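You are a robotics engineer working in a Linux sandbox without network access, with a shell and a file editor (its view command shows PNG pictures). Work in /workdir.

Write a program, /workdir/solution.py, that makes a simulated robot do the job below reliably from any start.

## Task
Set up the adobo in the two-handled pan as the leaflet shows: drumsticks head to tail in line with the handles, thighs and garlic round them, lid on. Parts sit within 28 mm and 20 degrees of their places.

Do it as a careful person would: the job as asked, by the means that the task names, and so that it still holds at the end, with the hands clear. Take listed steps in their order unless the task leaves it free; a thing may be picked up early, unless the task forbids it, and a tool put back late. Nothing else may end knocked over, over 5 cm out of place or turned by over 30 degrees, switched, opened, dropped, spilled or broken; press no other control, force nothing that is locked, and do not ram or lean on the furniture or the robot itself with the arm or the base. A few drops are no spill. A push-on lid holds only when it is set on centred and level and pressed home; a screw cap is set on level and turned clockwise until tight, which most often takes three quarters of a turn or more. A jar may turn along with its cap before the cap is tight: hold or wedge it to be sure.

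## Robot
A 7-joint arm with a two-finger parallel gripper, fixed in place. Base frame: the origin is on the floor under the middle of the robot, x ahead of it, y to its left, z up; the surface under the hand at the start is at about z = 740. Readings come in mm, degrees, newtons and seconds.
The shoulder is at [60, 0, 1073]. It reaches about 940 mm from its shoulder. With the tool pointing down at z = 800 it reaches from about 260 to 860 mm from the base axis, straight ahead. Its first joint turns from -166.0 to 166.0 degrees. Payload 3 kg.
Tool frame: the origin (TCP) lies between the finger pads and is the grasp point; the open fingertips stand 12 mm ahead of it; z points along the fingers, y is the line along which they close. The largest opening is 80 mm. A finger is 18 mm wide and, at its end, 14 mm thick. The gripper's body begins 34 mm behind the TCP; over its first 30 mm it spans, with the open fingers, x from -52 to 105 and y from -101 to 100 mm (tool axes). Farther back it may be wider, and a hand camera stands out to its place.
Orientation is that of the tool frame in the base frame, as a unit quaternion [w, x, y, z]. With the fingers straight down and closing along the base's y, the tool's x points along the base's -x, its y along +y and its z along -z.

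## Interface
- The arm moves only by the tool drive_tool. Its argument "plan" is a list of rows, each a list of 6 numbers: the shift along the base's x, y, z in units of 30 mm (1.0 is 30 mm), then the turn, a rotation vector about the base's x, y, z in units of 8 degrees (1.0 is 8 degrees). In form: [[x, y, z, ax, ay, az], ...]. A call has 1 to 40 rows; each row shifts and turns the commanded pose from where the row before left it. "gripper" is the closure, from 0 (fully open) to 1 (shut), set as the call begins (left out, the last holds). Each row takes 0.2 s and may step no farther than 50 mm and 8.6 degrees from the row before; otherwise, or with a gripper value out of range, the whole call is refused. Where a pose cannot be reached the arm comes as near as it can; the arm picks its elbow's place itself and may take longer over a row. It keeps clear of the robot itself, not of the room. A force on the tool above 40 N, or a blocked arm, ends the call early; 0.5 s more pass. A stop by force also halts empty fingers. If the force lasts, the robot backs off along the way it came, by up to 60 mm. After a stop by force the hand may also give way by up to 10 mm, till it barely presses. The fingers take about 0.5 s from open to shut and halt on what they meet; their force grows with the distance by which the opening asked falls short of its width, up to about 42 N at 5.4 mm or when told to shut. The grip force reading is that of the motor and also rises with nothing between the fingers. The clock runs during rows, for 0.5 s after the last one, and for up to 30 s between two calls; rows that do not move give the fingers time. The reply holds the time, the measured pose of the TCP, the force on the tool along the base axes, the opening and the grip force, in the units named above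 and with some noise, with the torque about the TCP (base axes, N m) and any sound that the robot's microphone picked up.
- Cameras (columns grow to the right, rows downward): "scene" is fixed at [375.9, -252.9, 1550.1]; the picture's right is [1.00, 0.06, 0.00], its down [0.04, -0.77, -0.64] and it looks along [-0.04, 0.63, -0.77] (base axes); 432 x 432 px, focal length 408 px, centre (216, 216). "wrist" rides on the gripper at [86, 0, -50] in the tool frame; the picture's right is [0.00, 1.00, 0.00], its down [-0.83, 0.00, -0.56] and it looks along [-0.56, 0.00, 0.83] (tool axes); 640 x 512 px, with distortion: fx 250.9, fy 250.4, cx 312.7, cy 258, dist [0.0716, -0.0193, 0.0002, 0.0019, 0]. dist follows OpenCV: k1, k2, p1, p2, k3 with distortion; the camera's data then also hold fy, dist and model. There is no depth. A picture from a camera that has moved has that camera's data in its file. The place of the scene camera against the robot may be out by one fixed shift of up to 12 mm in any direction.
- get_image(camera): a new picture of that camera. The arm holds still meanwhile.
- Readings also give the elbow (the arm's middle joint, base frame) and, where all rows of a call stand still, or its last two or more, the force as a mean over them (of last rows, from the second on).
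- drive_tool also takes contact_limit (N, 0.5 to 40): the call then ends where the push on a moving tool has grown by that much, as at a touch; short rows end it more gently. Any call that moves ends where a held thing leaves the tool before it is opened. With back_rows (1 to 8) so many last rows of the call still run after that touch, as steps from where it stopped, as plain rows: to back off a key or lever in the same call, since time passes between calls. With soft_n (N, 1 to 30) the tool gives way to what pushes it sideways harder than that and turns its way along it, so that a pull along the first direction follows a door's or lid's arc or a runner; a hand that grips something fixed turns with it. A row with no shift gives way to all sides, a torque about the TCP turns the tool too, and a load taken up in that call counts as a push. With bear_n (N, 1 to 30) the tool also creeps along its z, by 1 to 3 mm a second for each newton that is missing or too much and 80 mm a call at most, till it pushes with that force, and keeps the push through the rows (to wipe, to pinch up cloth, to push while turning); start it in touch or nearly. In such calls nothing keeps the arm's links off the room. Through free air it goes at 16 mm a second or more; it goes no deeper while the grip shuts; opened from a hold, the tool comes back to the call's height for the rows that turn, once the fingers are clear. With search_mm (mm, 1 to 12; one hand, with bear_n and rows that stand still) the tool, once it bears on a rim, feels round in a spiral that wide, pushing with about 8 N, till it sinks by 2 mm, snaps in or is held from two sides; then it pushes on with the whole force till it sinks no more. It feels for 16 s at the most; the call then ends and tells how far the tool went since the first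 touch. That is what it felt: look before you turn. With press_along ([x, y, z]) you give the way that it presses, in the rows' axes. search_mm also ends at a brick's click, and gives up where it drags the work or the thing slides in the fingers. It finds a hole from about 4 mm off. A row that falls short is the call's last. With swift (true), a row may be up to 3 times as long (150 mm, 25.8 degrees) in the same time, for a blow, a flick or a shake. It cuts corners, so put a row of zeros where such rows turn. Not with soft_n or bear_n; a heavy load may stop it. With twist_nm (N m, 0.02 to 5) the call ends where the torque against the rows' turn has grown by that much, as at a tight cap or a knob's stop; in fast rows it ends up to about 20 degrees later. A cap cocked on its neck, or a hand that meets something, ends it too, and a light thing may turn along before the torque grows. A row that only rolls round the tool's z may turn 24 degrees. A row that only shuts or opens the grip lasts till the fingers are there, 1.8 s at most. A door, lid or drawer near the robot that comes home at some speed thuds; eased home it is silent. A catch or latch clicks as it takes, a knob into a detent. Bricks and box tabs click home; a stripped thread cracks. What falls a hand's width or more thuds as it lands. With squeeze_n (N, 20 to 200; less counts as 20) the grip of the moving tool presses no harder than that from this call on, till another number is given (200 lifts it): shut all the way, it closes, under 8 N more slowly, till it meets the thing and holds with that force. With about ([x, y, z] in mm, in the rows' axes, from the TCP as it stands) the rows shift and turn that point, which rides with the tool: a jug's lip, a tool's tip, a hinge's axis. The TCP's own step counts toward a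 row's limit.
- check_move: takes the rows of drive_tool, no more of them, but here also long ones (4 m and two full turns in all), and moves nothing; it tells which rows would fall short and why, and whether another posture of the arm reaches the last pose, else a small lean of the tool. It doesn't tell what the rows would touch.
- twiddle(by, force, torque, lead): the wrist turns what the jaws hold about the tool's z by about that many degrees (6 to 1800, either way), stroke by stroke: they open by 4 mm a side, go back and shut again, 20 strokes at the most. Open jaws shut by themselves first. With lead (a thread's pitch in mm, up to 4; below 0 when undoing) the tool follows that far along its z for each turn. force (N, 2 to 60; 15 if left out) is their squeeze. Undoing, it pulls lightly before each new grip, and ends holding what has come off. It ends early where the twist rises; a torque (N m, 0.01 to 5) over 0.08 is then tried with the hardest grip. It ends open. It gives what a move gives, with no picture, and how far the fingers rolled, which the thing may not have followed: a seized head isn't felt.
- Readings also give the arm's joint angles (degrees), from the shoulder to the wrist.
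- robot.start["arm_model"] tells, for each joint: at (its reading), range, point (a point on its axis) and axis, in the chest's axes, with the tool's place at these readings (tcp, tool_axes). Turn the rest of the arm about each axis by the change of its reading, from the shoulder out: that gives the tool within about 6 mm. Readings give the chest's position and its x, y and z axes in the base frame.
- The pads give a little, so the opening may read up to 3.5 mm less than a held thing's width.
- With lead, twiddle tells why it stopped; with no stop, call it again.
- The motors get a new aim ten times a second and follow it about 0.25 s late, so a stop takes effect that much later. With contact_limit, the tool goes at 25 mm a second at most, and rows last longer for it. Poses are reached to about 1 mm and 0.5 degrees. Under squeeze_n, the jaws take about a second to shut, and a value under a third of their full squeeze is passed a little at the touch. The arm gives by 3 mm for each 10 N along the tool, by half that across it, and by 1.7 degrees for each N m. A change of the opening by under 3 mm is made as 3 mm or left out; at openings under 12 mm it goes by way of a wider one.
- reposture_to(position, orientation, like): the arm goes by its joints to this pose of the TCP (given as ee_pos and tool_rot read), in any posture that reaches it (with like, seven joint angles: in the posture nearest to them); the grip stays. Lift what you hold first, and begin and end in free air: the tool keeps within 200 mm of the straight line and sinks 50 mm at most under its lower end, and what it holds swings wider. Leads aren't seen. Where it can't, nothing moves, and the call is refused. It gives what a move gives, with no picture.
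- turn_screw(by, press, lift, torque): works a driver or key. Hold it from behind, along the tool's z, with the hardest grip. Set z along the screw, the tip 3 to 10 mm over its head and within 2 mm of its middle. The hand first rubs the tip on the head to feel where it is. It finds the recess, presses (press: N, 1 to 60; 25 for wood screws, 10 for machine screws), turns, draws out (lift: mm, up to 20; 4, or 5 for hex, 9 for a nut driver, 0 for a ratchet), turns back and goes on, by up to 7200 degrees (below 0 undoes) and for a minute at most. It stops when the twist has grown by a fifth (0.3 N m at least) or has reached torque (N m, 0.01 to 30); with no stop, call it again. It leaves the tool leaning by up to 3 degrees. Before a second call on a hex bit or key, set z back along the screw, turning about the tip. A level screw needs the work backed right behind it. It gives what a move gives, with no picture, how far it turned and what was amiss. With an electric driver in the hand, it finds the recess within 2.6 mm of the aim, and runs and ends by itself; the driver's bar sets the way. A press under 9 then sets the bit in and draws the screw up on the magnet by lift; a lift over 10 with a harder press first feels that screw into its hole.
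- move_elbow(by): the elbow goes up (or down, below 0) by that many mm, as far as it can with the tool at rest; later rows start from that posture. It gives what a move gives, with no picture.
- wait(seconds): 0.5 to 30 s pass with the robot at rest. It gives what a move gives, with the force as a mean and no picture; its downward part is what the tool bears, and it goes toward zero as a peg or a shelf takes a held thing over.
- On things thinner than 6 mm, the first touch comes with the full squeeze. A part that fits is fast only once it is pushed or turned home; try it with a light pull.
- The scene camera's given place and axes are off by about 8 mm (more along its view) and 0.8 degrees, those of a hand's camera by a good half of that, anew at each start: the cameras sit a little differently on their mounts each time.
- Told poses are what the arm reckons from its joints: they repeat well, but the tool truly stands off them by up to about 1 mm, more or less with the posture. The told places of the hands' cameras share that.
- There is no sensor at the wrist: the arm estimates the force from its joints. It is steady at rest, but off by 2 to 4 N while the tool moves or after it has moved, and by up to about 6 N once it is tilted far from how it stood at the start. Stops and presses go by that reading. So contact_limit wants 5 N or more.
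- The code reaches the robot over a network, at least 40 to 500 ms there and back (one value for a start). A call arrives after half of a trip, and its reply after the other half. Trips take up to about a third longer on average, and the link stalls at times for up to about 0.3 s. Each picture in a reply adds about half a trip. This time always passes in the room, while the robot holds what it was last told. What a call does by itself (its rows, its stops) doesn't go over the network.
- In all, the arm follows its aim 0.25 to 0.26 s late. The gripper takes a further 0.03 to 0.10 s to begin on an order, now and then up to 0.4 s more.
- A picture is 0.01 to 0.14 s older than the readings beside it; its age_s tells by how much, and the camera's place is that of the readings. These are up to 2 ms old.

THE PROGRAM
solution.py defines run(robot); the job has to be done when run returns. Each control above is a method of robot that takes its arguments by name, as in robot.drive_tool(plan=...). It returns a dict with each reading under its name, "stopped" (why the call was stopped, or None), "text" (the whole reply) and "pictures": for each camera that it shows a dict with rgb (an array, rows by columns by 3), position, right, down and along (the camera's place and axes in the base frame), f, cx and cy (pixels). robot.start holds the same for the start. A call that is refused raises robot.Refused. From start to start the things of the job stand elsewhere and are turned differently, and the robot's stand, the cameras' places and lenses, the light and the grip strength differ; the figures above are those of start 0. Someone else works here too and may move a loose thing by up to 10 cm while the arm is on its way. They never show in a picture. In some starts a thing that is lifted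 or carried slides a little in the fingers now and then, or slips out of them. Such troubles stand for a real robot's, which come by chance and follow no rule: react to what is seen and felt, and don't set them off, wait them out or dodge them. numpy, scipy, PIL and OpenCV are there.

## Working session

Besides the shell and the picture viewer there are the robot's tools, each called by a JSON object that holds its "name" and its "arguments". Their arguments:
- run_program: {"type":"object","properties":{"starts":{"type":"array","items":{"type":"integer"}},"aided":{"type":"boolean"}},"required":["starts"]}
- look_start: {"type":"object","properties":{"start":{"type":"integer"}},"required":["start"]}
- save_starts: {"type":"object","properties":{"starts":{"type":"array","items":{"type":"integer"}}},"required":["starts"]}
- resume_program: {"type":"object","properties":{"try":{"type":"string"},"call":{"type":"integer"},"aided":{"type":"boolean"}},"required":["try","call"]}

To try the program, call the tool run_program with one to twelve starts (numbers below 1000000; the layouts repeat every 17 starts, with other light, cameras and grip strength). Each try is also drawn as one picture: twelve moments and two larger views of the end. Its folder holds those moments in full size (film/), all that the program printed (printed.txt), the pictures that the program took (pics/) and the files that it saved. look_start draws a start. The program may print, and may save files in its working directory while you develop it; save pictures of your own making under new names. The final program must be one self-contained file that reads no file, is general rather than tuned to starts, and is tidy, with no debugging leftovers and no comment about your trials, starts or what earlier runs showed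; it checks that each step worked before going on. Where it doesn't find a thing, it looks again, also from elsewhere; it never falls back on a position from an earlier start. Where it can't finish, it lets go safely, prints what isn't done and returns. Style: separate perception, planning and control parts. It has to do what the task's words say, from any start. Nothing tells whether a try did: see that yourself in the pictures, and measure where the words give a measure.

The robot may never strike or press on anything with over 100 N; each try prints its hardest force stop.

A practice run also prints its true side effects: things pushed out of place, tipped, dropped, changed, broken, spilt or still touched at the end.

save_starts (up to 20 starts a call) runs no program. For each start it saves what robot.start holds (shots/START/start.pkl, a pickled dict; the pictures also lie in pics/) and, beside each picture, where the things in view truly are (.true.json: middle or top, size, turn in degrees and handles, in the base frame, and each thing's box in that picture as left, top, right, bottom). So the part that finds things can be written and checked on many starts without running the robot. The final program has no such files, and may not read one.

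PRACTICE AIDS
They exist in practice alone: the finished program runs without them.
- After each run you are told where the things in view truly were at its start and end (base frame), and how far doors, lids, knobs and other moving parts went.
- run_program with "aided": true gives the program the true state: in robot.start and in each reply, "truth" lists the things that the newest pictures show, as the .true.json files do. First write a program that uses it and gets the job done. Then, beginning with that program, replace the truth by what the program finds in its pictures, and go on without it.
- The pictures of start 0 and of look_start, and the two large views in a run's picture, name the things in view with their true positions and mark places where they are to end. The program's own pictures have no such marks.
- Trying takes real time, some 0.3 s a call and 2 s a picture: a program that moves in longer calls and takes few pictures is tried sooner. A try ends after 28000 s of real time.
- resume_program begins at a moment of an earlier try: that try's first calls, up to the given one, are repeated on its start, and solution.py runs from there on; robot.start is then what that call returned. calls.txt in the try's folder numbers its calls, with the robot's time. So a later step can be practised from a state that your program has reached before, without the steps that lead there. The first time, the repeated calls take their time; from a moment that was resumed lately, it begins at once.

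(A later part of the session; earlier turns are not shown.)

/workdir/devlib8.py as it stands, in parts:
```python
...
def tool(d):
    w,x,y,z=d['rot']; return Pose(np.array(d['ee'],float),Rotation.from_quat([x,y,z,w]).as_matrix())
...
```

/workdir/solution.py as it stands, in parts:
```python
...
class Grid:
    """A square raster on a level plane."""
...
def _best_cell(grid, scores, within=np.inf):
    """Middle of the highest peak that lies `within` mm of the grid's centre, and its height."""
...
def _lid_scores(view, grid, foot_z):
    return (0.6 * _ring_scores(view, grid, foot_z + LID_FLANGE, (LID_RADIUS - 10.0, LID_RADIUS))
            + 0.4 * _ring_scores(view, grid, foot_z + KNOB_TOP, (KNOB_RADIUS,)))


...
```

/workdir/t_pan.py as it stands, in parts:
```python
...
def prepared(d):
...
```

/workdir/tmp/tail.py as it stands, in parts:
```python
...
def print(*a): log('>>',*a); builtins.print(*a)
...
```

```bash
cd /workdir; cp solution.py sol_025.py
python3 - <<'EOF'
src=open('tmp/ev021.py').read()
head,rest=src.split('R = {',1); tail=rest.split('\n}\n',1)[1]
R='''R = {
117: ((300,546,-43), [(300,547,763,-135),(262,582,763,48),(345,503,763,50)], [(363,611,761,-42),(243,483,761,138)], [(227,617,764),(377,475,764)], (302,547,835)),
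124: ((320,527,139-180), [(319,527,763,-131),(275,568,763,50),(365,487,763,49)], [(375,593,761,-42),(262,459,761,142)], [(242,595,764),(397,459,764)], (320,528,835)),
125: ((286,431,-42), [(288,430,763,-132),(243,471,763,50),(332,389,763,48)], [(348,499,761,-40),(228,363,761,139)], [(365,361,764),(212,499,764)], (288,431,835)),
126: ((389,526,-46), [(390,528,763,-135),(350,567,763,45),(432,480,763,45)], [(455,588,761,-47),(332,463,761,137)], [(319,600,764),(464,449,764)], (390,525,835)),
127: ((360,421,-44), [(360,422,763,-133),(318,461,763,47),(400,382,763,47)], [(423,486,761,-41),(297,355,761,135)], [(287,491,764),(435,348,764)], (360,421,835)),
128: ((315,547,-49), [(312,547,763,-139),(277,590,763,43),(355,503,763,43)], [(383,607,761,-48),(243,488,761,133)], [(245,628,764),(381,472,764)], (314,548,835)),
129: ((348,600,-46), [(350,601,763,-138),(309,638,763,45),(389,552,763,43)], [(417,662,761,-46),(288,541,761,134)], [(419,524,764),(277,676,764)], (350,600,835)),
130: ((506,193,-92), [(506,194,763,177),(508,247,763,0),(503,131,763,-1)], [(595,189,761,-93),(416,196,761,86)], [(510,296,764),(501,86,764)], (507,192,835)),
131: ((325,410,-40), [(321,409,763,-131),(284,447,763,49),(370,374,763,50)], [(380,475,761,-42),(266,339,761,138)], [(406,343,764),(247,478,764)], (325,409,835)),
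132: ((608,100,-93), [(608,102,763,178),(612,154,763,-2),(606,41,763,-6)], [(698,95,761,-92),(519,105,761,86)], [(614,204,764),(603,-3,764)], (609,100,835)),
133: ((404,473,-42), [(403,473,763,-132),(359,512,763,49),(450,432,763,48)], [(462,539,761,-42),(346,407,761,140)], [(326,539,764),(482,402,764)], (404,474,835)),
134: ((300,546,-43), [(301,546,763,-135),(257,586,763,47),(345,503,763,47)], [(363,610,761,-43),(243,482,761,136)], [(226,615,764),(374,473,764)], (301,544,835)),
}
'''
open('tmp/ev025.py','w').write(head+R+tail)
EOF
python3 tmp/ev025.py | cut -d'|' -f1; for s in 133 134; do echo == $s; awk '{printf "%s:%d%s ", $1,$2,substr($4,1,1)}' runs/025_start$s/calls.txt | cut -c1350-; echo; done
cat > t_lid2.py <<'EOF'
from t_pan import *
for d in ('runs/021_start99','runs/025_start133','runs/023_start116'):
    vs,pan,scans,place=prepared(d)
    print(d)
    g=S.Grid((174,739),290.0,1.25)
    for v in vs[-22:]:
        c,s=S._best_cell(g,S._lid_scores(v,g,S.TABLE_Z),130.0)
        if s>0.55: print('  pic',v.k,'tool',np.round(v.tool.p),'lid',np.round(c[:2]),'%.2f'%s)
EOF
python3 t_lid2.py
```

```text
117 as-yaw: 12.3 mm 3 deg lid 2.2 z835 
124 as-yaw: 11.0 mm 3 deg lid 1.0 z835 
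125 as-yaw: 12.3 mm 2 deg lid 2.0 z835 
126 as-yaw: 13.0 mm 3 deg lid 1.4 z835 
127 as-yaw: 8.0 mm 3 deg lid 0.0 z835 
128 as-yaw: 9.5 mm 2 deg lid 1.4 z835 
129 as-yaw: 13.6 mm 2 deg lid 2.0 z835 
130 as-yaw: 12.1 mm 2 deg lid 1.4 z835 
131 as-yaw: 7.7 mm 2 deg lid 1.0 z835 
132 as-yaw: 9.1 mm 3 deg lid 1.0 z835 
133 as-yaw: 11.6 mm 2 deg lid 1.0 z835 
134 as-yaw: 12.3 mm 2 deg lid 2.2 z835 
== 133
409g 169:429d 170:430d 171:430g 172:431d 173:435d 174:438d 175:440d 176:442d 177:443d 178:449d 179:449g 180:452d 181:455d 182:456d 183:458d 184:460d 185:463d 186:463g 187:465d 188:465g 189:467d 190:467g 191:478d 192:478g 193:480d 194:481g 195:485d 196:487d 197:488d 198:490d 199:492d 200:493g 201:494d 202:494g 203:496d 204:496g 205:499d 206:500g 207:501d 208:501g 209:503d 210:503g 211:510d 212:510g 213:512d 214:512g 215:514d 216:514g 217:522d 218:523g 219:524d 220:525g 221:529d 222:532d 223:534d 224:536d 225:541d 226:544d 227:545d 228:547d 229:549d 230:549g 231:551d 232:551g 233:552d 234:553g 235:555d 

== 134
92d 169:394d 170:397d 171:397g 172:398d 173:398g 174:400d 175:400g 176:419d 177:421d 178:421g 179:422d 180:426d 181:429d 182:431d 183:432d 184:434d 185:437d 186:437g 187:440d 188:443d 189:445d 190:446d 191:448d 192:451d 193:451g 194:453d 195:453g 196:454d 197:454g 198:464d 199:464g 200:467d 201:467g 202:470d 203:470g 204:475d 205:475g 206:480d 207:481g 208:482d 209:482g 210:486d 211:490d 212:491d 213:493d 214:498d 215:501d 216:503d 217:504d 218:506d 219:506g 220:508d 221:508g 222:509d 223:509g 224:512d 

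runs/021_start99
  pic 200 tool [409. 557. 984.] lid [171. 739.] 0.83
  pic 220 tool [401. 469. 984.] lid [171. 740.] 0.69
  pic 224 tool [409. 556. 984.] lid [171. 739.] 0.84
  pic 226 tool [162. 678. 980.] lid [172. 738.] 0.87
  pic 228 tool [172. 737. 900.] lid [172. 738.] 0.88
  pic 240 tool [409. 557. 984.] lid [172. 823.] 0.59
  pic 242 tool [ 149.  589. 1068.] lid [169. 825.] 0.77
  pic 244 tool [ 214.  670. 1068.] lid [169. 826.] 0.84
  pic 246 tool [ 112.  686. 1068.] lid [169. 825.] 0.83
  pic 253 tool [408. 556. 983.] lid [172. 824.] 0.56
  pic 255 tool [161. 769. 981.] lid [169. 825.] 0.87
  pic 257 tool [170. 825. 901.] lid [169. 826.] 0.82
runs/025_start133
  pic 200 tool [409. 557. 984.] lid [173. 740.] 0.86
  pic 220 tool [400. 470. 984.] lid [172. 741.] 0.73
  pic 224 tool [408. 556. 984.] lid [172. 740.] 0.86
  pic 227 tool [166. 684. 981.] lid [174. 739.] 0.90
  pic 229 tool [174. 740. 900.] lid [173. 739.] 0.82
  pic 239 tool [409. 557. 984.] lid [105. 771.] 0.56
  pic 241 tool [ 150.  590. 1069.] lid [108. 768.] 0.83
  pic 243 tool [ 216.  671. 1068.] lid [108. 768.] 0.88
  pic 245 tool [ 112.  686. 1068.] lid [108. 768.] 0.87
  pic 252 tool [408. 556. 984.] lid [105. 771.] 0.55
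  pic 254 tool [104. 710. 981.] lid [108. 768.] 0.89
  pic 256 tool [109. 768. 900.] lid [108. 768.] 0.82
runs/023_start116
  pic 151 tool [410. 557. 983.] lid [172. 740.] 0.80
  pic 171 tool [400. 471. 984.] lid [171. 741.] 0.73
  pic 175 tool [409. 557. 985.] lid [172. 740.] 0.80
  pic 195 tool [400. 470. 985.] lid [171. 741.] 0.71
  pic 199 tool [409. 557. 984.] lid [172. 740.] 0.78
  pic 219 tool [400. 469. 984.] lid [171. 741.] 0.72
  pic 223 tool [409. 557. 984.] lid [172. 740.] 0.79
  pic 225 tool [169. 672. 981.] lid [173. 739.] 0.83
  pic 228 tool [173. 740. 901.] lid [174. 740.] 0.78
```

{"name": "run_program", "arguments": {"starts": [135,136,137,138,139,140,141,142,143,144,145,146]}}

```text
start 135: the program ran to its end; ended at 543 s after 209 calls; force stops 0; side effects: none; picture: runs/026_start135/film.png
truly, at the start (base frame, mm): two handled pan middle [381.0, 544.0, 775.0], turned -40.0 degrees; seasoned chicken drumstick middle [467.0, 243.0, 763.0], turned -45.0 degrees; seasoned chicken drumstick middle [519.0, 295.0, 763.0], turned -45.0 degrees; seasoned chicken drumstick middle [571.0, 348.0, 763.0], turned -45.0 degrees; seasoned chicken thigh middle [616.0, 406.0, 761.0], turned 45.0 degrees; whole garlic head middle [551.0, 175.0, 764.0], turned -45.0 degrees; seasoned chicken thigh middle [680.0, 342.0, 761.0], turned 45.0 degrees; whole garlic head middle [652.0, 240.0, 765.0], turned 17.0 degrees; knobbed pan lid middle [111.0, 792.0, 771.0], turned -126.0 degrees; white enamel tray middle [578.0, 303.0, 747.0], turned -45.0 degrees
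truly, at the end (base frame, mm): two handled pan middle [381.0, 544.0, 775.0], turned -40.0 degrees; seasoned chicken drumstick middle [380.0, 543.0, 763.0], turned -129.0 degrees; seasoned chicken drumstick middle [338.0, 579.0, 763.0], turned 51.0 degrees; seasoned chicken drumstick middle [423.0, 508.0, 763.0], turned 52.0 degrees; seasoned chicken thigh middle [436.0, 610.0, 761.0], turned -42.0 degrees; whole garlic head middle [303.0, 610.0, 764.0], turned 80.0 degrees; seasoned chicken thigh middle [326.0, 475.0, 761.0], turned 142.0 degrees; whole garlic head middle [460.0, 477.0, 764.0], turned 6.0 degrees; knobbed pan lid middle [381.0, 543.0, 835.0], turned -153.0 degrees
The adobo is laid out and the lid is on.

start 136: the program ran to its end; ended at 539 s after 210 calls; force stops 0; side effects: none; picture: runs/026_start136/film.png
truly, at the start (base frame, mm): two handled pan middle [344.0, 442.0, 775.0], turned -40.0 degrees; seasoned chicken drumstick middle [428.0, 141.0, 763.0], turned -46.0 degrees; seasoned chicken drumstick middle [481.0, 192.0, 763.0], turned -46.0 degrees; seasoned chicken drumstick middle [534.0, 244.0, 763.0], turned -46.0 degrees; seasoned chicken thigh middle [580.0, 301.0, 761.0], turned 44.0 degrees; whole garlic head middle [511.0, 71.0, 764.0], turned -46.0 degrees; seasoned chicken thigh middle [643.0, 237.0, 761.0], turned 44.0 degrees; whole garlic head middle [575.0, 134.0, 764.0], turned -46.0 degrees; knobbed pan lid middle [60.0, 709.0, 771.0], turned 29.0 degrees
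truly, at the end (base frame, mm): two handled pan middle [344.0, 442.0, 775.0], turned -40.0 degrees; seasoned chicken drumstick middle [343.0, 442.0, 763.0], turned -131.0 degrees; seasoned chicken drumstick middle [299.0, 480.0, 763.0], turned 51.0 degrees; seasoned chicken drumstick middle [392.0, 402.0, 763.0], turned 51.0 degrees; seasoned chicken thigh middle [404.0, 510.0, 761.0], turned -41.0 degrees; whole garlic head middle [266.0, 510.0, 764.0], turned -27.0 degrees; seasoned chicken thigh middle [285.0, 374.0, 761.0], turned 138.0 degrees; whole garlic head middle [425.0, 373.0, 764.0], turned -12.0 degrees; knobbed pan lid middle [344.0, 443.0, 835.0], turned -3.0 degrees
The adobo is laid out and the lid is on.

start 137: the program ran to its end; ended at 557 s after 237 calls; force stops 0; side effects: none; picture: runs/026_start137/film.png
truly, at the start (base frame, mm): two handled pan middle [395.0, 464.0, 775.0], turned -45.0 degrees; seasoned chicken drumstick middle [497.0, 186.0, 763.0], turned -51.0 degrees; seasoned chicken drumstick middle [555.0, 232.0, 763.0], turned -51.0 degrees; seasoned chicken drumstick middle [612.0, 279.0, 763.0], turned -51.0 degrees; seasoned chicken thigh middle [663.0, 331.0, 761.0], turned 39.0 degrees; whole garlic head middle [573.0, 109.0, 764.0], turned -51.0 degrees; seasoned chicken thigh middle [720.0, 261.0, 761.0], turned 39.0 degrees; whole garlic head middle [643.0, 165.0, 764.0], turned -51.0 degrees; knobbed pan lid middle [122.0, 731.0, 771.0], turned 133.0 degrees; white enamel tray middle [614.0, 234.0, 747.0], turned -51.0 degrees
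truly, at the end (base frame, mm): two handled pan middle [395.0, 464.0, 775.0], turned -45.0 degrees; seasoned chicken drumstick middle [394.0, 464.0, 763.0], turned -132.0 degrees; seasoned chicken drumstick middle [353.0, 504.0, 763.0], turned 48.0 degrees; seasoned chicken drumstick middle [436.0, 419.0, 763.0], turned 46.0 degrees; seasoned chicken thigh middle [458.0, 526.0, 761.0], turned -45.0 degrees; whole garlic head middle [320.0, 537.0, 764.0], turned -36.0 degrees; seasoned chicken thigh middle [333.0, 401.0, 761.0], turned 135.0 degrees; whole garlic head middle [466.0, 391.0, 764.0], turned 8.0 degrees; knobbed pan lid middle [393.0, 462.0, 835.0], turned 108.0 degrees
Looking again: the fingers did not close on the knob.
The adobo is laid out and the lid is on.

start 138: the program ran to its end; ended at 498 s after 209 calls; force stops 0; side effects: none; picture: runs/026_start138/film.png
truly, at the start (base frame, mm): two handled pan middle [335.0, 478.0, 775.0], turned -46.0 degrees; seasoned chicken drumstick middle [424.0, 166.0, 763.0], turned -45.0 degrees; seasoned chicken drumstick middle [488.0, 239.0, 763.0], turned -40.0 degrees; seasoned chicken drumstick middle [535.0, 296.0, 763.0], turned -40.0 degrees; seasoned chicken thigh middle [574.0, 358.0, 761.0], turned 50.0 degrees; whole garlic head middle [531.0, 122.0, 764.0], turned -40.0 degrees; seasoned chicken thigh middle [644.0, 301.0, 761.0], turned 50.0 degrees; whole garlic head middle [588.0, 191.0, 764.0], turned -40.0 degrees; knobbed pan lid middle [40.0, 715.0, 771.0], turned -118.0 degrees; white enamel tray middle [545.0, 252.0, 747.0], turned -40.0 degrees; adobo leaflet middle [552.0, 725.0, 873.0], turned -45.0 degrees
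truly, at the end (base frame, mm): two handled pan middle [335.0, 478.0, 775.0], turned -46.0 degrees; seasoned chicken drumstick middle [298.0, 518.0, 763.0], turned 43.0 degrees; seasoned chicken drumstick middle [332.0, 478.0, 763.0], turned -135.0 degrees; seasoned chicken drumstick middle [376.0, 436.0, 763.0], turned 44.0 degrees; seasoned chicken thigh middle [395.0, 538.0, 761.0], turned -48.0 degrees; whole garlic head middle [263.0, 550.0, 764.0], turned 78.0 degrees; seasoned chicken thigh middle [267.0, 414.0, 761.0], turned 134.0 degrees; whole garlic head middle [406.0, 403.0, 764.0], turned -11.0 degrees; knobbed pan lid middle [334.0, 477.0, 835.0], turned -149.0 degrees
The adobo is laid out and the lid is on.

start 139: the program ran to its end; ended at 529 s after 213 calls; force stops 0; side effects: none; picture: runs/026_start139/film.png
truly, at the start (base frame, mm): two handled pan middle [294.0, 413.0, 775.0], turned -45.0 degrees; seasoned chicken drumstick middle [384.0, 152.0, 763.0], turned -45.0 degrees; seasoned chicken drumstick middle [437.0, 204.0, 763.0], turned -45.0 degrees; seasoned chicken drumstick middle [489.0, 256.0, 763.0], turned -45.0 degrees; seasoned chicken thigh middle [534.0, 315.0, 761.0], turned 45.0 degrees; whole garlic head middle [457.0, 74.0, 764.0], turned -10.0 degrees; seasoned chicken thigh middle [598.0, 251.0, 761.0], turned 45.0 degrees; whole garlic head middle [534.0, 115.0, 765.0], turned 1.0 degrees; knobbed pan lid middle [5.0, 679.0, 771.0], turned -84.0 degrees; white enamel tray middle [495.0, 212.0, 747.0], turned -45.0 degrees
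truly, at the end (base frame, mm): two handled pan middle [294.0, 413.0, 775.0], turned -45.0 degrees; seasoned chicken drumstick middle [290.0, 413.0, 763.0], turned -137.0 degrees; seasoned chicken drumstick middle [254.0, 453.0, 763.0], turned 46.0 degrees; seasoned chicken drumstick middle [333.0, 374.0, 763.0], turned 47.0 degrees; seasoned chicken thigh middle [357.0, 476.0, 761.0], turned -45.0 degrees; whole garlic head middle [219.0, 487.0, 764.0], turned 51.0 degrees; seasoned chicken thigh middle [228.0, 351.0, 761.0], turned 133.0 degrees; whole garlic head middle [365.0, 341.0, 764.0], turned -15.0 degrees; knobbed pan lid middle [293.0, 415.0, 835.0], turned -118.0 degrees; adobo leaflet middle [539.0, 684.0, 873.0], turned -50.0 degrees
The adobo is laid out and the lid is on.

start 140: the program ran to its end; ended at 497 s after 212 calls; force stops 0; side effects: none; picture: runs/026_start140/film.png
truly, at the start (base frame, mm): two handled pan middle [275.0, 429.0, 775.0], turned -41.0 degrees; seasoned chicken drumstick middle [384.0, 152.0, 763.0], turned -45.0 degrees; seasoned chicken drumstick middle [437.0, 204.0, 763.0], turned -45.0 degrees; seasoned chicken drumstick middle [489.0, 256.0, 763.0], turned -45.0 degrees; seasoned chicken thigh middle [534.0, 315.0, 761.0], turned 45.0 degrees; whole garlic head middle [439.0, 60.0, 765.0], turned 71.0 degrees; seasoned chicken thigh middle [598.0, 251.0, 761.0], turned 45.0 degrees; whole garlic head middle [553.0, 133.0, 765.0], turned -40.0 degrees; knobbed pan lid middle [-2.0, 699.0, 771.0], turned -92.0 degrees; white enamel tray middle [495.0, 212.0, 747.0], turned -45.0 degrees
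truly, at the end (base frame, mm): two handled pan middle [275.0, 429.0, 775.0], turned -41.0 degrees; seasoned chicken drumstick middle [274.0, 426.0, 763.0], turned -130.0 degrees; seasoned chicken drumstick middle [231.0, 468.0, 763.0], turned 51.0 degrees; seasoned chicken drumstick middle [322.0, 388.0, 763.0], turned 51.0 degrees; seasoned chicken thigh middle [330.0, 494.0, 761.0], turned -43.0 degrees; whole garlic head middle [197.0, 497.0, 764.0], turned 148.0 degrees; seasoned chicken thigh middle [214.0, 358.0, 761.0], turned 138.0 degrees; whole garlic head middle [354.0, 361.0, 764.0], turned -21.0 degrees; knobbed pan lid middle [275.0, 429.0, 835.0], turned -124.0 degrees; adobo leaflet middle [458.0, 720.0, 873.0], turned -41.0 degrees
The adobo is laid out and the lid is on.

start 141: the program ran to its end; ended at 569 s after 209 calls; force stops 0; side effects: none; picture: runs/026_start141/film.png
truly, at the start (base frame, mm): two handled pan middle [320.0, 527.0, 775.0], turned 139.0 degrees; seasoned chicken drumstick middle [431.0, 251.0, 763.0], turned -52.0 degrees; seasoned chicken drumstick middle [489.0, 297.0, 763.0], turned -52.0 degrees; seasoned chicken drumstick middle [547.0, 342.0, 763.0], turned -52.0 degrees; seasoned chicken thigh middle [599.0, 395.0, 761.0], turned 38.0 degrees; whole garlic head middle [506.0, 173.0, 764.0], turned -52.0 degrees; seasoned chicken thigh middle [654.0, 324.0, 761.0], turned 38.0 degrees; whole garlic head middle [576.0, 229.0, 764.0], turned -52.0 degrees; knobbed pan lid middle [28.0, 798.0, 771.0], turned -178.0 degrees; white enamel tray middle [548.0, 298.0, 747.0], turned -52.0 degrees
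truly, at the end (base frame, mm): two handled pan middle [320.0, 527.0, 775.0], turned 139.0 degrees; seasoned chicken drumstick middle [318.0, 527.0, 763.0], turned -132.0 degrees; seasoned chicken drumstick middle [279.0, 564.0, 763.0], turned 50.0 degrees; seasoned chicken drumstick middle [364.0, 488.0, 763.0], turned 50.0 degrees; seasoned chicken thigh middle [375.0, 593.0, 761.0], turned -43.0 degrees; whole garlic head middle [243.0, 595.0, 764.0], turned -33.0 degrees; seasoned chicken thigh middle [260.0, 462.0, 761.0], turned 140.0 degrees; whole garlic head middle [396.0, 459.0, 764.0], turned 11.0 degrees; knobbed pan lid middle [319.0, 527.0, 835.0], turned 154.0 degrees
The adobo is laid out and the lid is on.

start 142: the program ran to its end; ended at 487 s after 210 calls; force stops 0; side effects: none; picture: runs/026_start142/film.png
truly, at the start (base frame, mm): two handled pan middle [286.0, 431.0, 775.0], turned -42.0 degrees; seasoned chicken drumstick middle [395.0, 163.0, 763.0], turned -47.0 degrees; seasoned chicken drumstick middle [449.0, 213.0, 763.0], turned -47.0 degrees; seasoned chicken drumstick middle [504.0, 263.0, 763.0], turned -47.0 degrees; seasoned chicken thigh middle [551.0, 319.0, 761.0], turned 43.0 degrees; whole garlic head middle [478.0, 70.0, 764.0], turned -121.0 degrees; seasoned chicken thigh middle [612.0, 253.0, 761.0], turned 43.0 degrees; whole garlic head middle [542.0, 152.0, 764.0], turned -47.0 degrees; knobbed pan lid middle [4.0, 691.0, 771.0], turned -121.0 degrees; white enamel tray middle [508.0, 218.0, 747.0], turned -47.0 degrees
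truly, at the end (base frame, mm): two handled pan middle [286.0, 431.0, 775.0], turned -42.0 degrees; seasoned chicken drumstick middle [286.0, 430.0, 763.0], turned -132.0 degrees; seasoned chicken drumstick middle [243.0, 469.0, 763.0], turned 49.0 degrees; seasoned chicken drumstick middle [332.0, 388.0, 763.0], turned 49.0 degrees; seasoned chicken thigh middle [345.0, 495.0, 761.0], turned -43.0 degrees; whole garlic head middle [366.0, 358.0, 764.0], turned 95.0 degrees; seasoned chicken thigh middle [229.0, 364.0, 761.0], turned 137.0 degrees; whole garlic head middle [209.0, 499.0, 764.0], turned 78.0 degrees; knobbed pan lid middle [286.0, 429.0, 835.0], turned -153.0 degrees; adobo leaflet middle [487.0, 721.0, 873.0], turned -50.0 degrees
The adobo is laid out and the lid is on.

start 143: the program ran to its end; ended at 495 s after 210 calls; force stops 0; side effects: none; picture: runs/026_start143/film.png
truly, at the start (base frame, mm): two handled pan middle [389.0, 526.0, 775.0], turned -46.0 degrees; seasoned chicken drumstick middle [513.0, 247.0, 763.0], turned -40.0 degrees; seasoned chicken drumstick middle [561.0, 304.0, 763.0], turned -40.0 degrees; seasoned chicken drumstick middle [608.0, 361.0, 763.0], turned -40.0 degrees; seasoned chicken thigh middle [648.0, 422.0, 761.0], turned 50.0 degrees; whole garlic head middle [579.0, 167.0, 764.0], turned 160.0 degrees; seasoned chicken thigh middle [717.0, 365.0, 761.0], turned 50.0 degrees; whole garlic head middle [660.0, 255.0, 764.0], turned -40.0 degrees; knobbed pan lid middle [98.0, 808.0, 771.0], turned -136.0 degrees; white enamel tray middle [618.0, 317.0, 747.0], turned -40.0 degrees
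truly, at the end (base frame, mm): two handled pan middle [389.0, 526.0, 775.0], turned -46.0 degrees; seasoned chicken drumstick middle [390.0, 526.0, 763.0], turned -135.0 degrees; seasoned chicken drumstick middle [349.0, 569.0, 763.0], turned 45.0 degrees; seasoned chicken drumstick middle [427.0, 483.0, 763.0], turned 45.0 degrees; seasoned chicken thigh middle [452.0, 587.0, 761.0], turned -46.0 degrees; whole garlic head middle [317.0, 600.0, 764.0], turned -140.0 degrees; seasoned chicken thigh middle [326.0, 465.0, 761.0], turned 134.0 degrees; whole garlic head middle [462.0, 451.0, 764.0], turned 94.0 degrees; knobbed pan lid middle [390.0, 526.0, 835.0], turned -165.0 degrees
The adobo is laid out and the lid is on.

start 144: the program ran to its end; ended at 552 s after 210 calls; force stops 0; side effects: none; picture: runs/026_start144/film.png
truly, at the start (base frame, mm): two handled pan middle [360.0, 421.0, 775.0], turned -44.0 degrees; seasoned chicken drumstick middle [469.0, 149.0, 763.0], turned -44.0 degrees; seasoned chicken drumstick middle [521.0, 202.0, 763.0], turned -44.0 degrees; seasoned chicken drumstick middle [572.0, 255.0, 763.0], turned -44.0 degrees; seasoned chicken thigh middle [616.0, 314.0, 761.0], turned 46.0 degrees; whole garlic head middle [568.0, 84.0, 764.0], turned -82.0 degrees; seasoned chicken thigh middle [681.0, 252.0, 761.0], turned 46.0 degrees; whole garlic head middle [617.0, 147.0, 764.0], turned -44.0 degrees; knobbed pan lid middle [73.0, 664.0, 771.0], turned -164.0 degrees; white enamel tray middle [579.0, 211.0, 747.0], turned -44.0 degrees
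truly, at the end (base frame, mm): two handled pan middle [360.0, 421.0, 775.0], turned -44.0 degrees; seasoned chicken drumstick middle [359.0, 423.0, 763.0], turned -135.0 degrees; seasoned chicken drumstick middle [320.0, 462.0, 763.0], turned 47.0 degrees; seasoned chicken drumstick middle [403.0, 380.0, 763.0], turned 47.0 degrees; seasoned chicken thigh middle [424.0, 486.0, 761.0], turned -42.0 degrees; whole garlic head middle [287.0, 492.0, 764.0], turned 56.0 degrees; seasoned chicken thigh middle [300.0, 357.0, 761.0], turned 136.0 degrees; whole garlic head middle [437.0, 350.0, 764.0], turned -13.0 degrees; knobbed pan lid middle [360.0, 420.0, 835.0], turned 161.0 degrees
The adobo is laid out and the lid is on.

start 145: the program ran to its end; ended at 546 s after 228 calls; force stops 0; side effects: none; picture: runs/026_start145/film.png
truly, at the start (base frame, mm): two handled pan middle [315.0, 547.0, 775.0], turned -49.0 degrees; seasoned chicken drumstick middle [401.0, 243.0, 763.0], turned -43.0 degrees; seasoned chicken drumstick middle [452.0, 297.0, 763.0], turned -43.0 degrees; seasoned chicken drumstick middle [503.0, 351.0, 763.0], turned -43.0 degrees; seasoned chicken thigh middle [546.0, 410.0, 761.0], turned 47.0 degrees; whole garlic head middle [506.0, 193.0, 764.0], turned -15.0 degrees; seasoned chicken thigh middle [611.0, 348.0, 761.0], turned 47.0 degrees; whole garlic head middle [549.0, 242.0, 764.0], turned -43.0 degrees; knobbed pan lid middle [84.0, 816.0, 771.0], turned 135.0 degrees; white enamel tray middle [510.0, 306.0, 747.0], turned -43.0 degrees
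truly, at the end (base frame, mm): two handled pan middle [315.0, 547.0, 775.0], turned -49.0 degrees; seasoned chicken drumstick middle [313.0, 548.0, 763.0], turned -138.0 degrees; seasoned chicken drumstick middle [276.0, 591.0, 763.0], turned 42.0 degrees; seasoned chicken drumstick middle [354.0, 500.0, 763.0], turned 42.0 degrees; seasoned chicken thigh middle [380.0, 605.0, 761.0], turned -50.0 degrees; whole garlic head middle [246.0, 626.0, 764.0], turned -1.0 degrees; seasoned chicken thigh middle [249.0, 489.0, 761.0], turned 132.0 degrees; whole garlic head middle [383.0, 469.0, 764.0], turned -17.0 degrees; knobbed pan lid middle [316.0, 547.0, 835.0], turned 112.0 degrees
The adobo is laid out and the lid is on.

start 146: the program ran to its end; ended at 514 s after 210 calls; force stops 0; side effects: none; picture: runs/026_start146/film.png
truly, at the start (base frame, mm): two handled pan middle [348.0, 600.0, 775.0], turned -46.0 degrees; seasoned chicken drumstick middle [446.0, 307.0, 763.0], turned -50.0 degrees; seasoned chicken drumstick middle [502.0, 354.0, 763.0], turned -50.0 degrees; seasoned chicken drumstick middle [559.0, 402.0, 763.0], turned -50.0 degrees; seasoned chicken thigh middle [609.0, 456.0, 761.0], turned 40.0 degrees; whole garlic head middle [523.0, 199.0, 764.0], turned 37.0 degrees; seasoned chicken thigh middle [667.0, 387.0, 761.0], turned 40.0 degrees; whole garlic head middle [592.0, 289.0, 764.0], turned -50.0 degrees; knobbed pan lid middle [82.0, 822.0, 771.0], turned -37.0 degrees
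truly, at the end (base frame, mm): two handled pan middle [348.0, 600.0, 775.0], turned -46.0 degrees; seasoned chicken drumstick middle [348.0, 602.0, 763.0], turned -137.0 degrees; seasoned chicken drumstick middle [311.0, 643.0, 763.0], turned 44.0 degrees; seasoned chicken drumstick middle [388.0, 558.0, 763.0], turned 44.0 degrees; seasoned chicken thigh middle [418.0, 663.0, 761.0], turned -50.0 degrees; whole garlic head middle [419.0, 525.0, 764.0], turned 50.0 degrees; seasoned chicken thigh middle [284.0, 537.0, 761.0], turned 130.0 degrees; whole garlic head middle [279.0, 674.0, 764.0], turned -36.0 degrees; knobbed pan lid middle [349.0, 600.0, 835.0], turned -61.0 degrees
The adobo is laid out and the lid is on.
```

```bash
cd /workdir; python3 - <<'EOF'
src=open('tmp/ev021.py').read()
head,rest=src.split('R = {',1); tail=rest.split('\n}\n',1)[1]
R='''R = {
135: ((381,544,-40), [(380,543,763,-129),(338,579,763,51),(423,508,763,52)], [(436,610,761,-42),(326,475,761,142)], [(303,610,764),(460,477,764)], (381,543,835)),
136: ((344,442,-40), [(343,442,763,-131),(299,480,763,51),(392,402,763,51)], [(404,510,761,-41),(285,374,761,138)], [(266,510,764),(425,373,764)], (344,443,835)),
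137: ((395,464,-45), [(394,464,763,-132),(353,504,763,48),(436,419,763,46)], [(458,526,761,-45),(333,401,761,135)], [(320,537,764),(466,391,764)], (393,462,835)),
138: ((335,478,-46), [(298,518,763,43),(332,478,763,-135),(376,436,763,44)], [(395,538,761,-48),(267,414,761,134)], [(263,550,764),(406,403,764)], (334,477,835)),
139: ((294,413,-45), [(290,413,763,-137),(254,453,763,46),(333,374,763,47)], [(357,476,761,-45),(228,351,761,133)], [(219,487,764),(365,341,764)], (293,415,835)),
140: ((275,429,-41), [(274,426,763,-130),(231,468,763,51),(322,388,763,51)], [(330,494,761,-43),(214,358,761,138)], [(197,497,764),(354,361,764)], (275,429,835)),
141: ((320,527,139-180), [(318,527,763,-132),(279,564,763,50),(364,488,763,50)], [(375,593,761,-43),(260,462,761,140)], [(243,595,764),(396,459,764)], (319,527,835)),
142: ((286,431,-42), [(286,430,763,-132),(243,469,763,49),(332,388,763,49)], [(345,495,761,-43),(229,364,761,137)], [(366,358,764),(209,499,764)], (286,429,835)),
143: ((389,526,-46), [(390,526,763,-135),(349,569,763,45),(427,483,763,45)], [(452,587,761,-46),(326,465,761,134)], [(317,600,764),(462,451,764)], (390,526,835)),
144: ((360,421,-44), [(359,423,763,-135),(320,462,763,47),(403,380,763,47)], [(424,486,761,-42),(300,357,761,136)], [(287,492,764),(437,350,764)], (360,420,835)),
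145: ((315,547,-49), [(313,548,763,-138),(276,591,763,42),(354,500,763,42)], [(380,605,761,-50),(249,489,761,132)], [(246,626,764),(383,469,764)], (316,547,835)),
146: ((348,600,-46), [(348,602,763,-137),(311,643,763,44),(388,558,763,44)], [(418,663,761,-50),(284,537,761,130)], [(419,525,764),(279,674,764)], (349,600,835)),
}
'''
open('tmp/ev026.py','w').write(head+R+tail)
EOF
python3 tmp/ev026.py | cut -d'|' -f1; for s in 145; do echo == $s; awk '{printf "%s:%d%s ", $1,$2,substr($4,1,1)}' runs/026_start$s/calls.txt | cut -c1300-; echo; done
cat > t_lid2.py <<'EOF'
from t_pan import *
for d,at in (('runs/026_start137',(122,731)),):
    vs,pan,scans,place=prepared(d)
    g=S.Grid(at,290.0,1.25)
    for v in vs[-18:]:
        c,s=S._best_cell(g,S._lid_scores(v,g,S.TABLE_Z),130.0)
        if s>0.65: print('  pic',v.k,'tool',np.round(v.tool.p),'lid',np.round(c[:2]),'%.2f'%s)
EOF
python3 t_lid2.py
cmp solution.py runs/026_start146/solution.py && echo "same file as was run"; wc -l solution.py; grep -n -i "open(\|pickle\|truth\|imwrite\|\bstart [0-9]\|trial\|debug\|todo" solution.py; python3 -m pyflakes solution.py 2>&1 | head -5
```

```text
135 as-yaw: 6.1 mm 2 deg lid 1.0 z835 
136 as-yaw: 12.5 mm 2 deg lid 1.0 z835 
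137 as-yaw: 11.2 mm 3 deg lid 2.8 z835 
138 as-yaw: 8.7 mm 2 deg lid 1.4 z835 
139 as-yaw: 6.6 mm 2 deg lid 2.2 z835 
140 as-yaw: 12.4 mm 2 deg lid 0.0 z835 
141 as-yaw: 8.8 mm 2 deg lid 1.0 z835 
142 as-yaw: 13.0 mm 1 deg lid 2.0 z835 
143 as-yaw: 8.8 mm 1 deg lid 1.0 z835 
144 as-yaw: 9.4 mm 2 deg lid 1.0 z835 
145 as-yaw: 11.1 mm 1 deg lid 1.0 z835 
146 as-yaw: 8.0 mm 4 deg lid 1.0 z835 
== 145
 163:373g 164:375d 165:375g 166:408d 167:410d 168:410g 169:411d 170:415d 171:418d 172:420d 173:422d 174:423d 175:429d 176:429g 177:432d 178:435d 179:436d 180:438d 181:440d 182:443d 183:443g 184:444d 185:445g 186:446d 187:446g 188:468d 189:469d 190:469g 191:470d 192:474d 193:477d 194:479d 195:481d 196:482d 197:486d 198:486g 199:488d 200:492d 201:493d 202:494d 203:496d 204:500d 205:500g 206:501d 207:501g 208:503d 209:503g 210:512d 211:512g 212:514d 213:514g 214:518d 215:522d 216:523d 217:526d 218:530d 219:534d 220:535d 221:537d 222:539d 223:539g 224:540d 225:541g 226:542d 227:542g 228:545d 

  pic 225 tool [405. 554. 982.] lid [118. 734.] 0.68
  pic 227 tool [117. 667. 981.] lid [121. 732.] 0.82
  pic 229 tool [121. 731. 901.] lid [123. 731.] 0.67
  pic 241 tool [406. 554. 981.] lid [199. 792.] 0.86
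  pic 243 tool [ 111.  592. 1065.] lid [202. 790.] 0.80
  pic 245 tool [ 170.  677. 1065.] lid [202. 790.] 0.84
  pic 247 tool [  66.  686. 1065.] lid [202. 790.] 0.83
  pic 254 tool [406. 554. 981.] lid [199. 792.] 0.85
  pic 256 tool [190. 730. 980.] lid [201. 790.] 0.85
  pic 258 tool [202. 789. 901.] lid [198. 791.] 0.66
same file as was run
2083 solution.py
python3.13: No module named pyflakes
```

View /workdir/runs/026_start146/film.png

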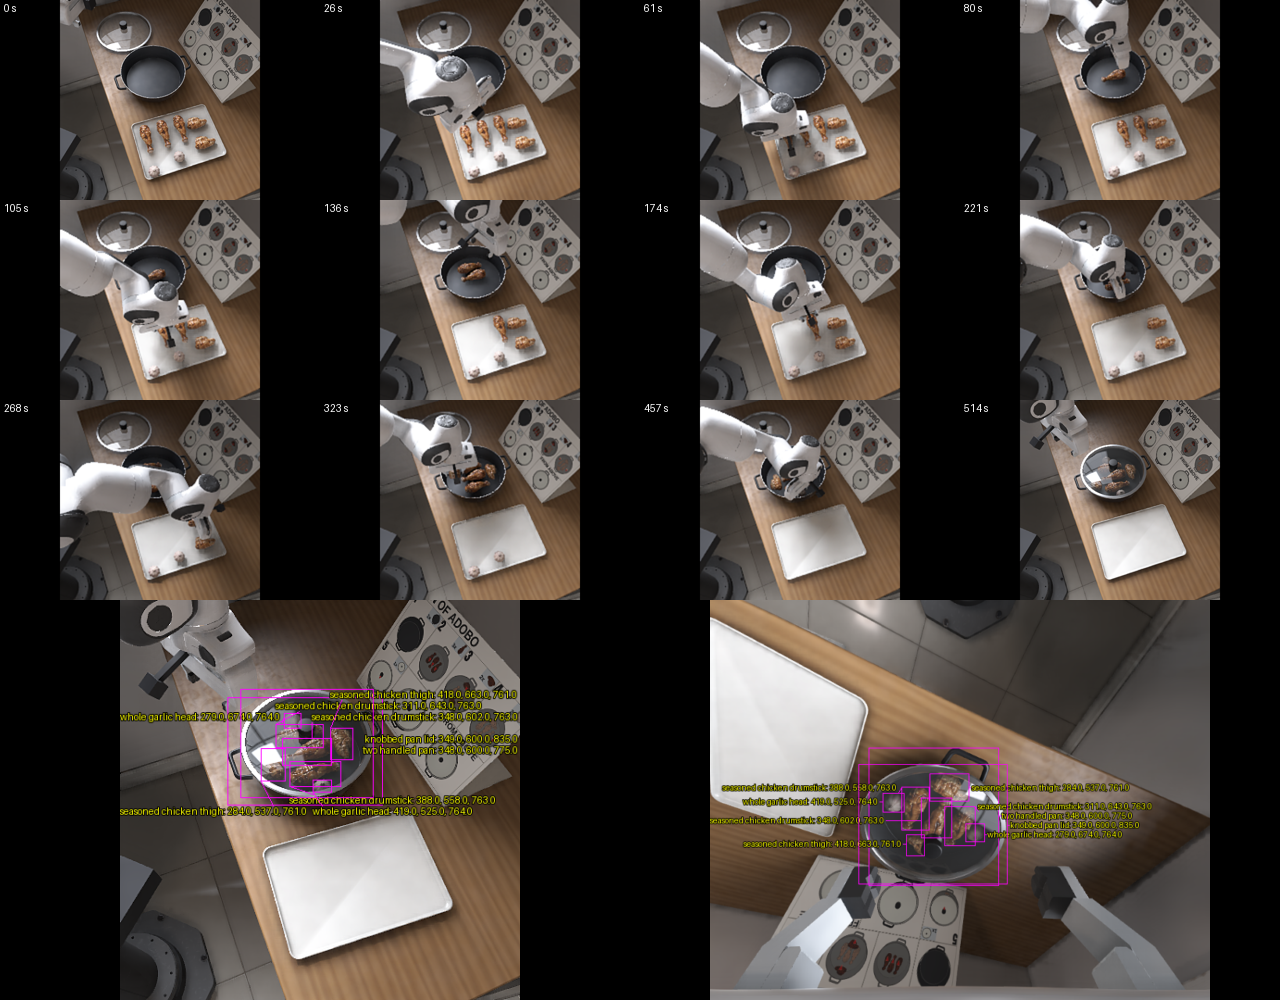

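```bash
cd /workdir && cmp solution.py sol_025.py && echo identical && wc -l solution.py && python3 -m py_compile solution.py && echo compiles && grep -nE "open\(|pickle|imread|imwrite|np\.load|truth" solution.py | head
```

```text
identical
2083 solution.py
compiles
```

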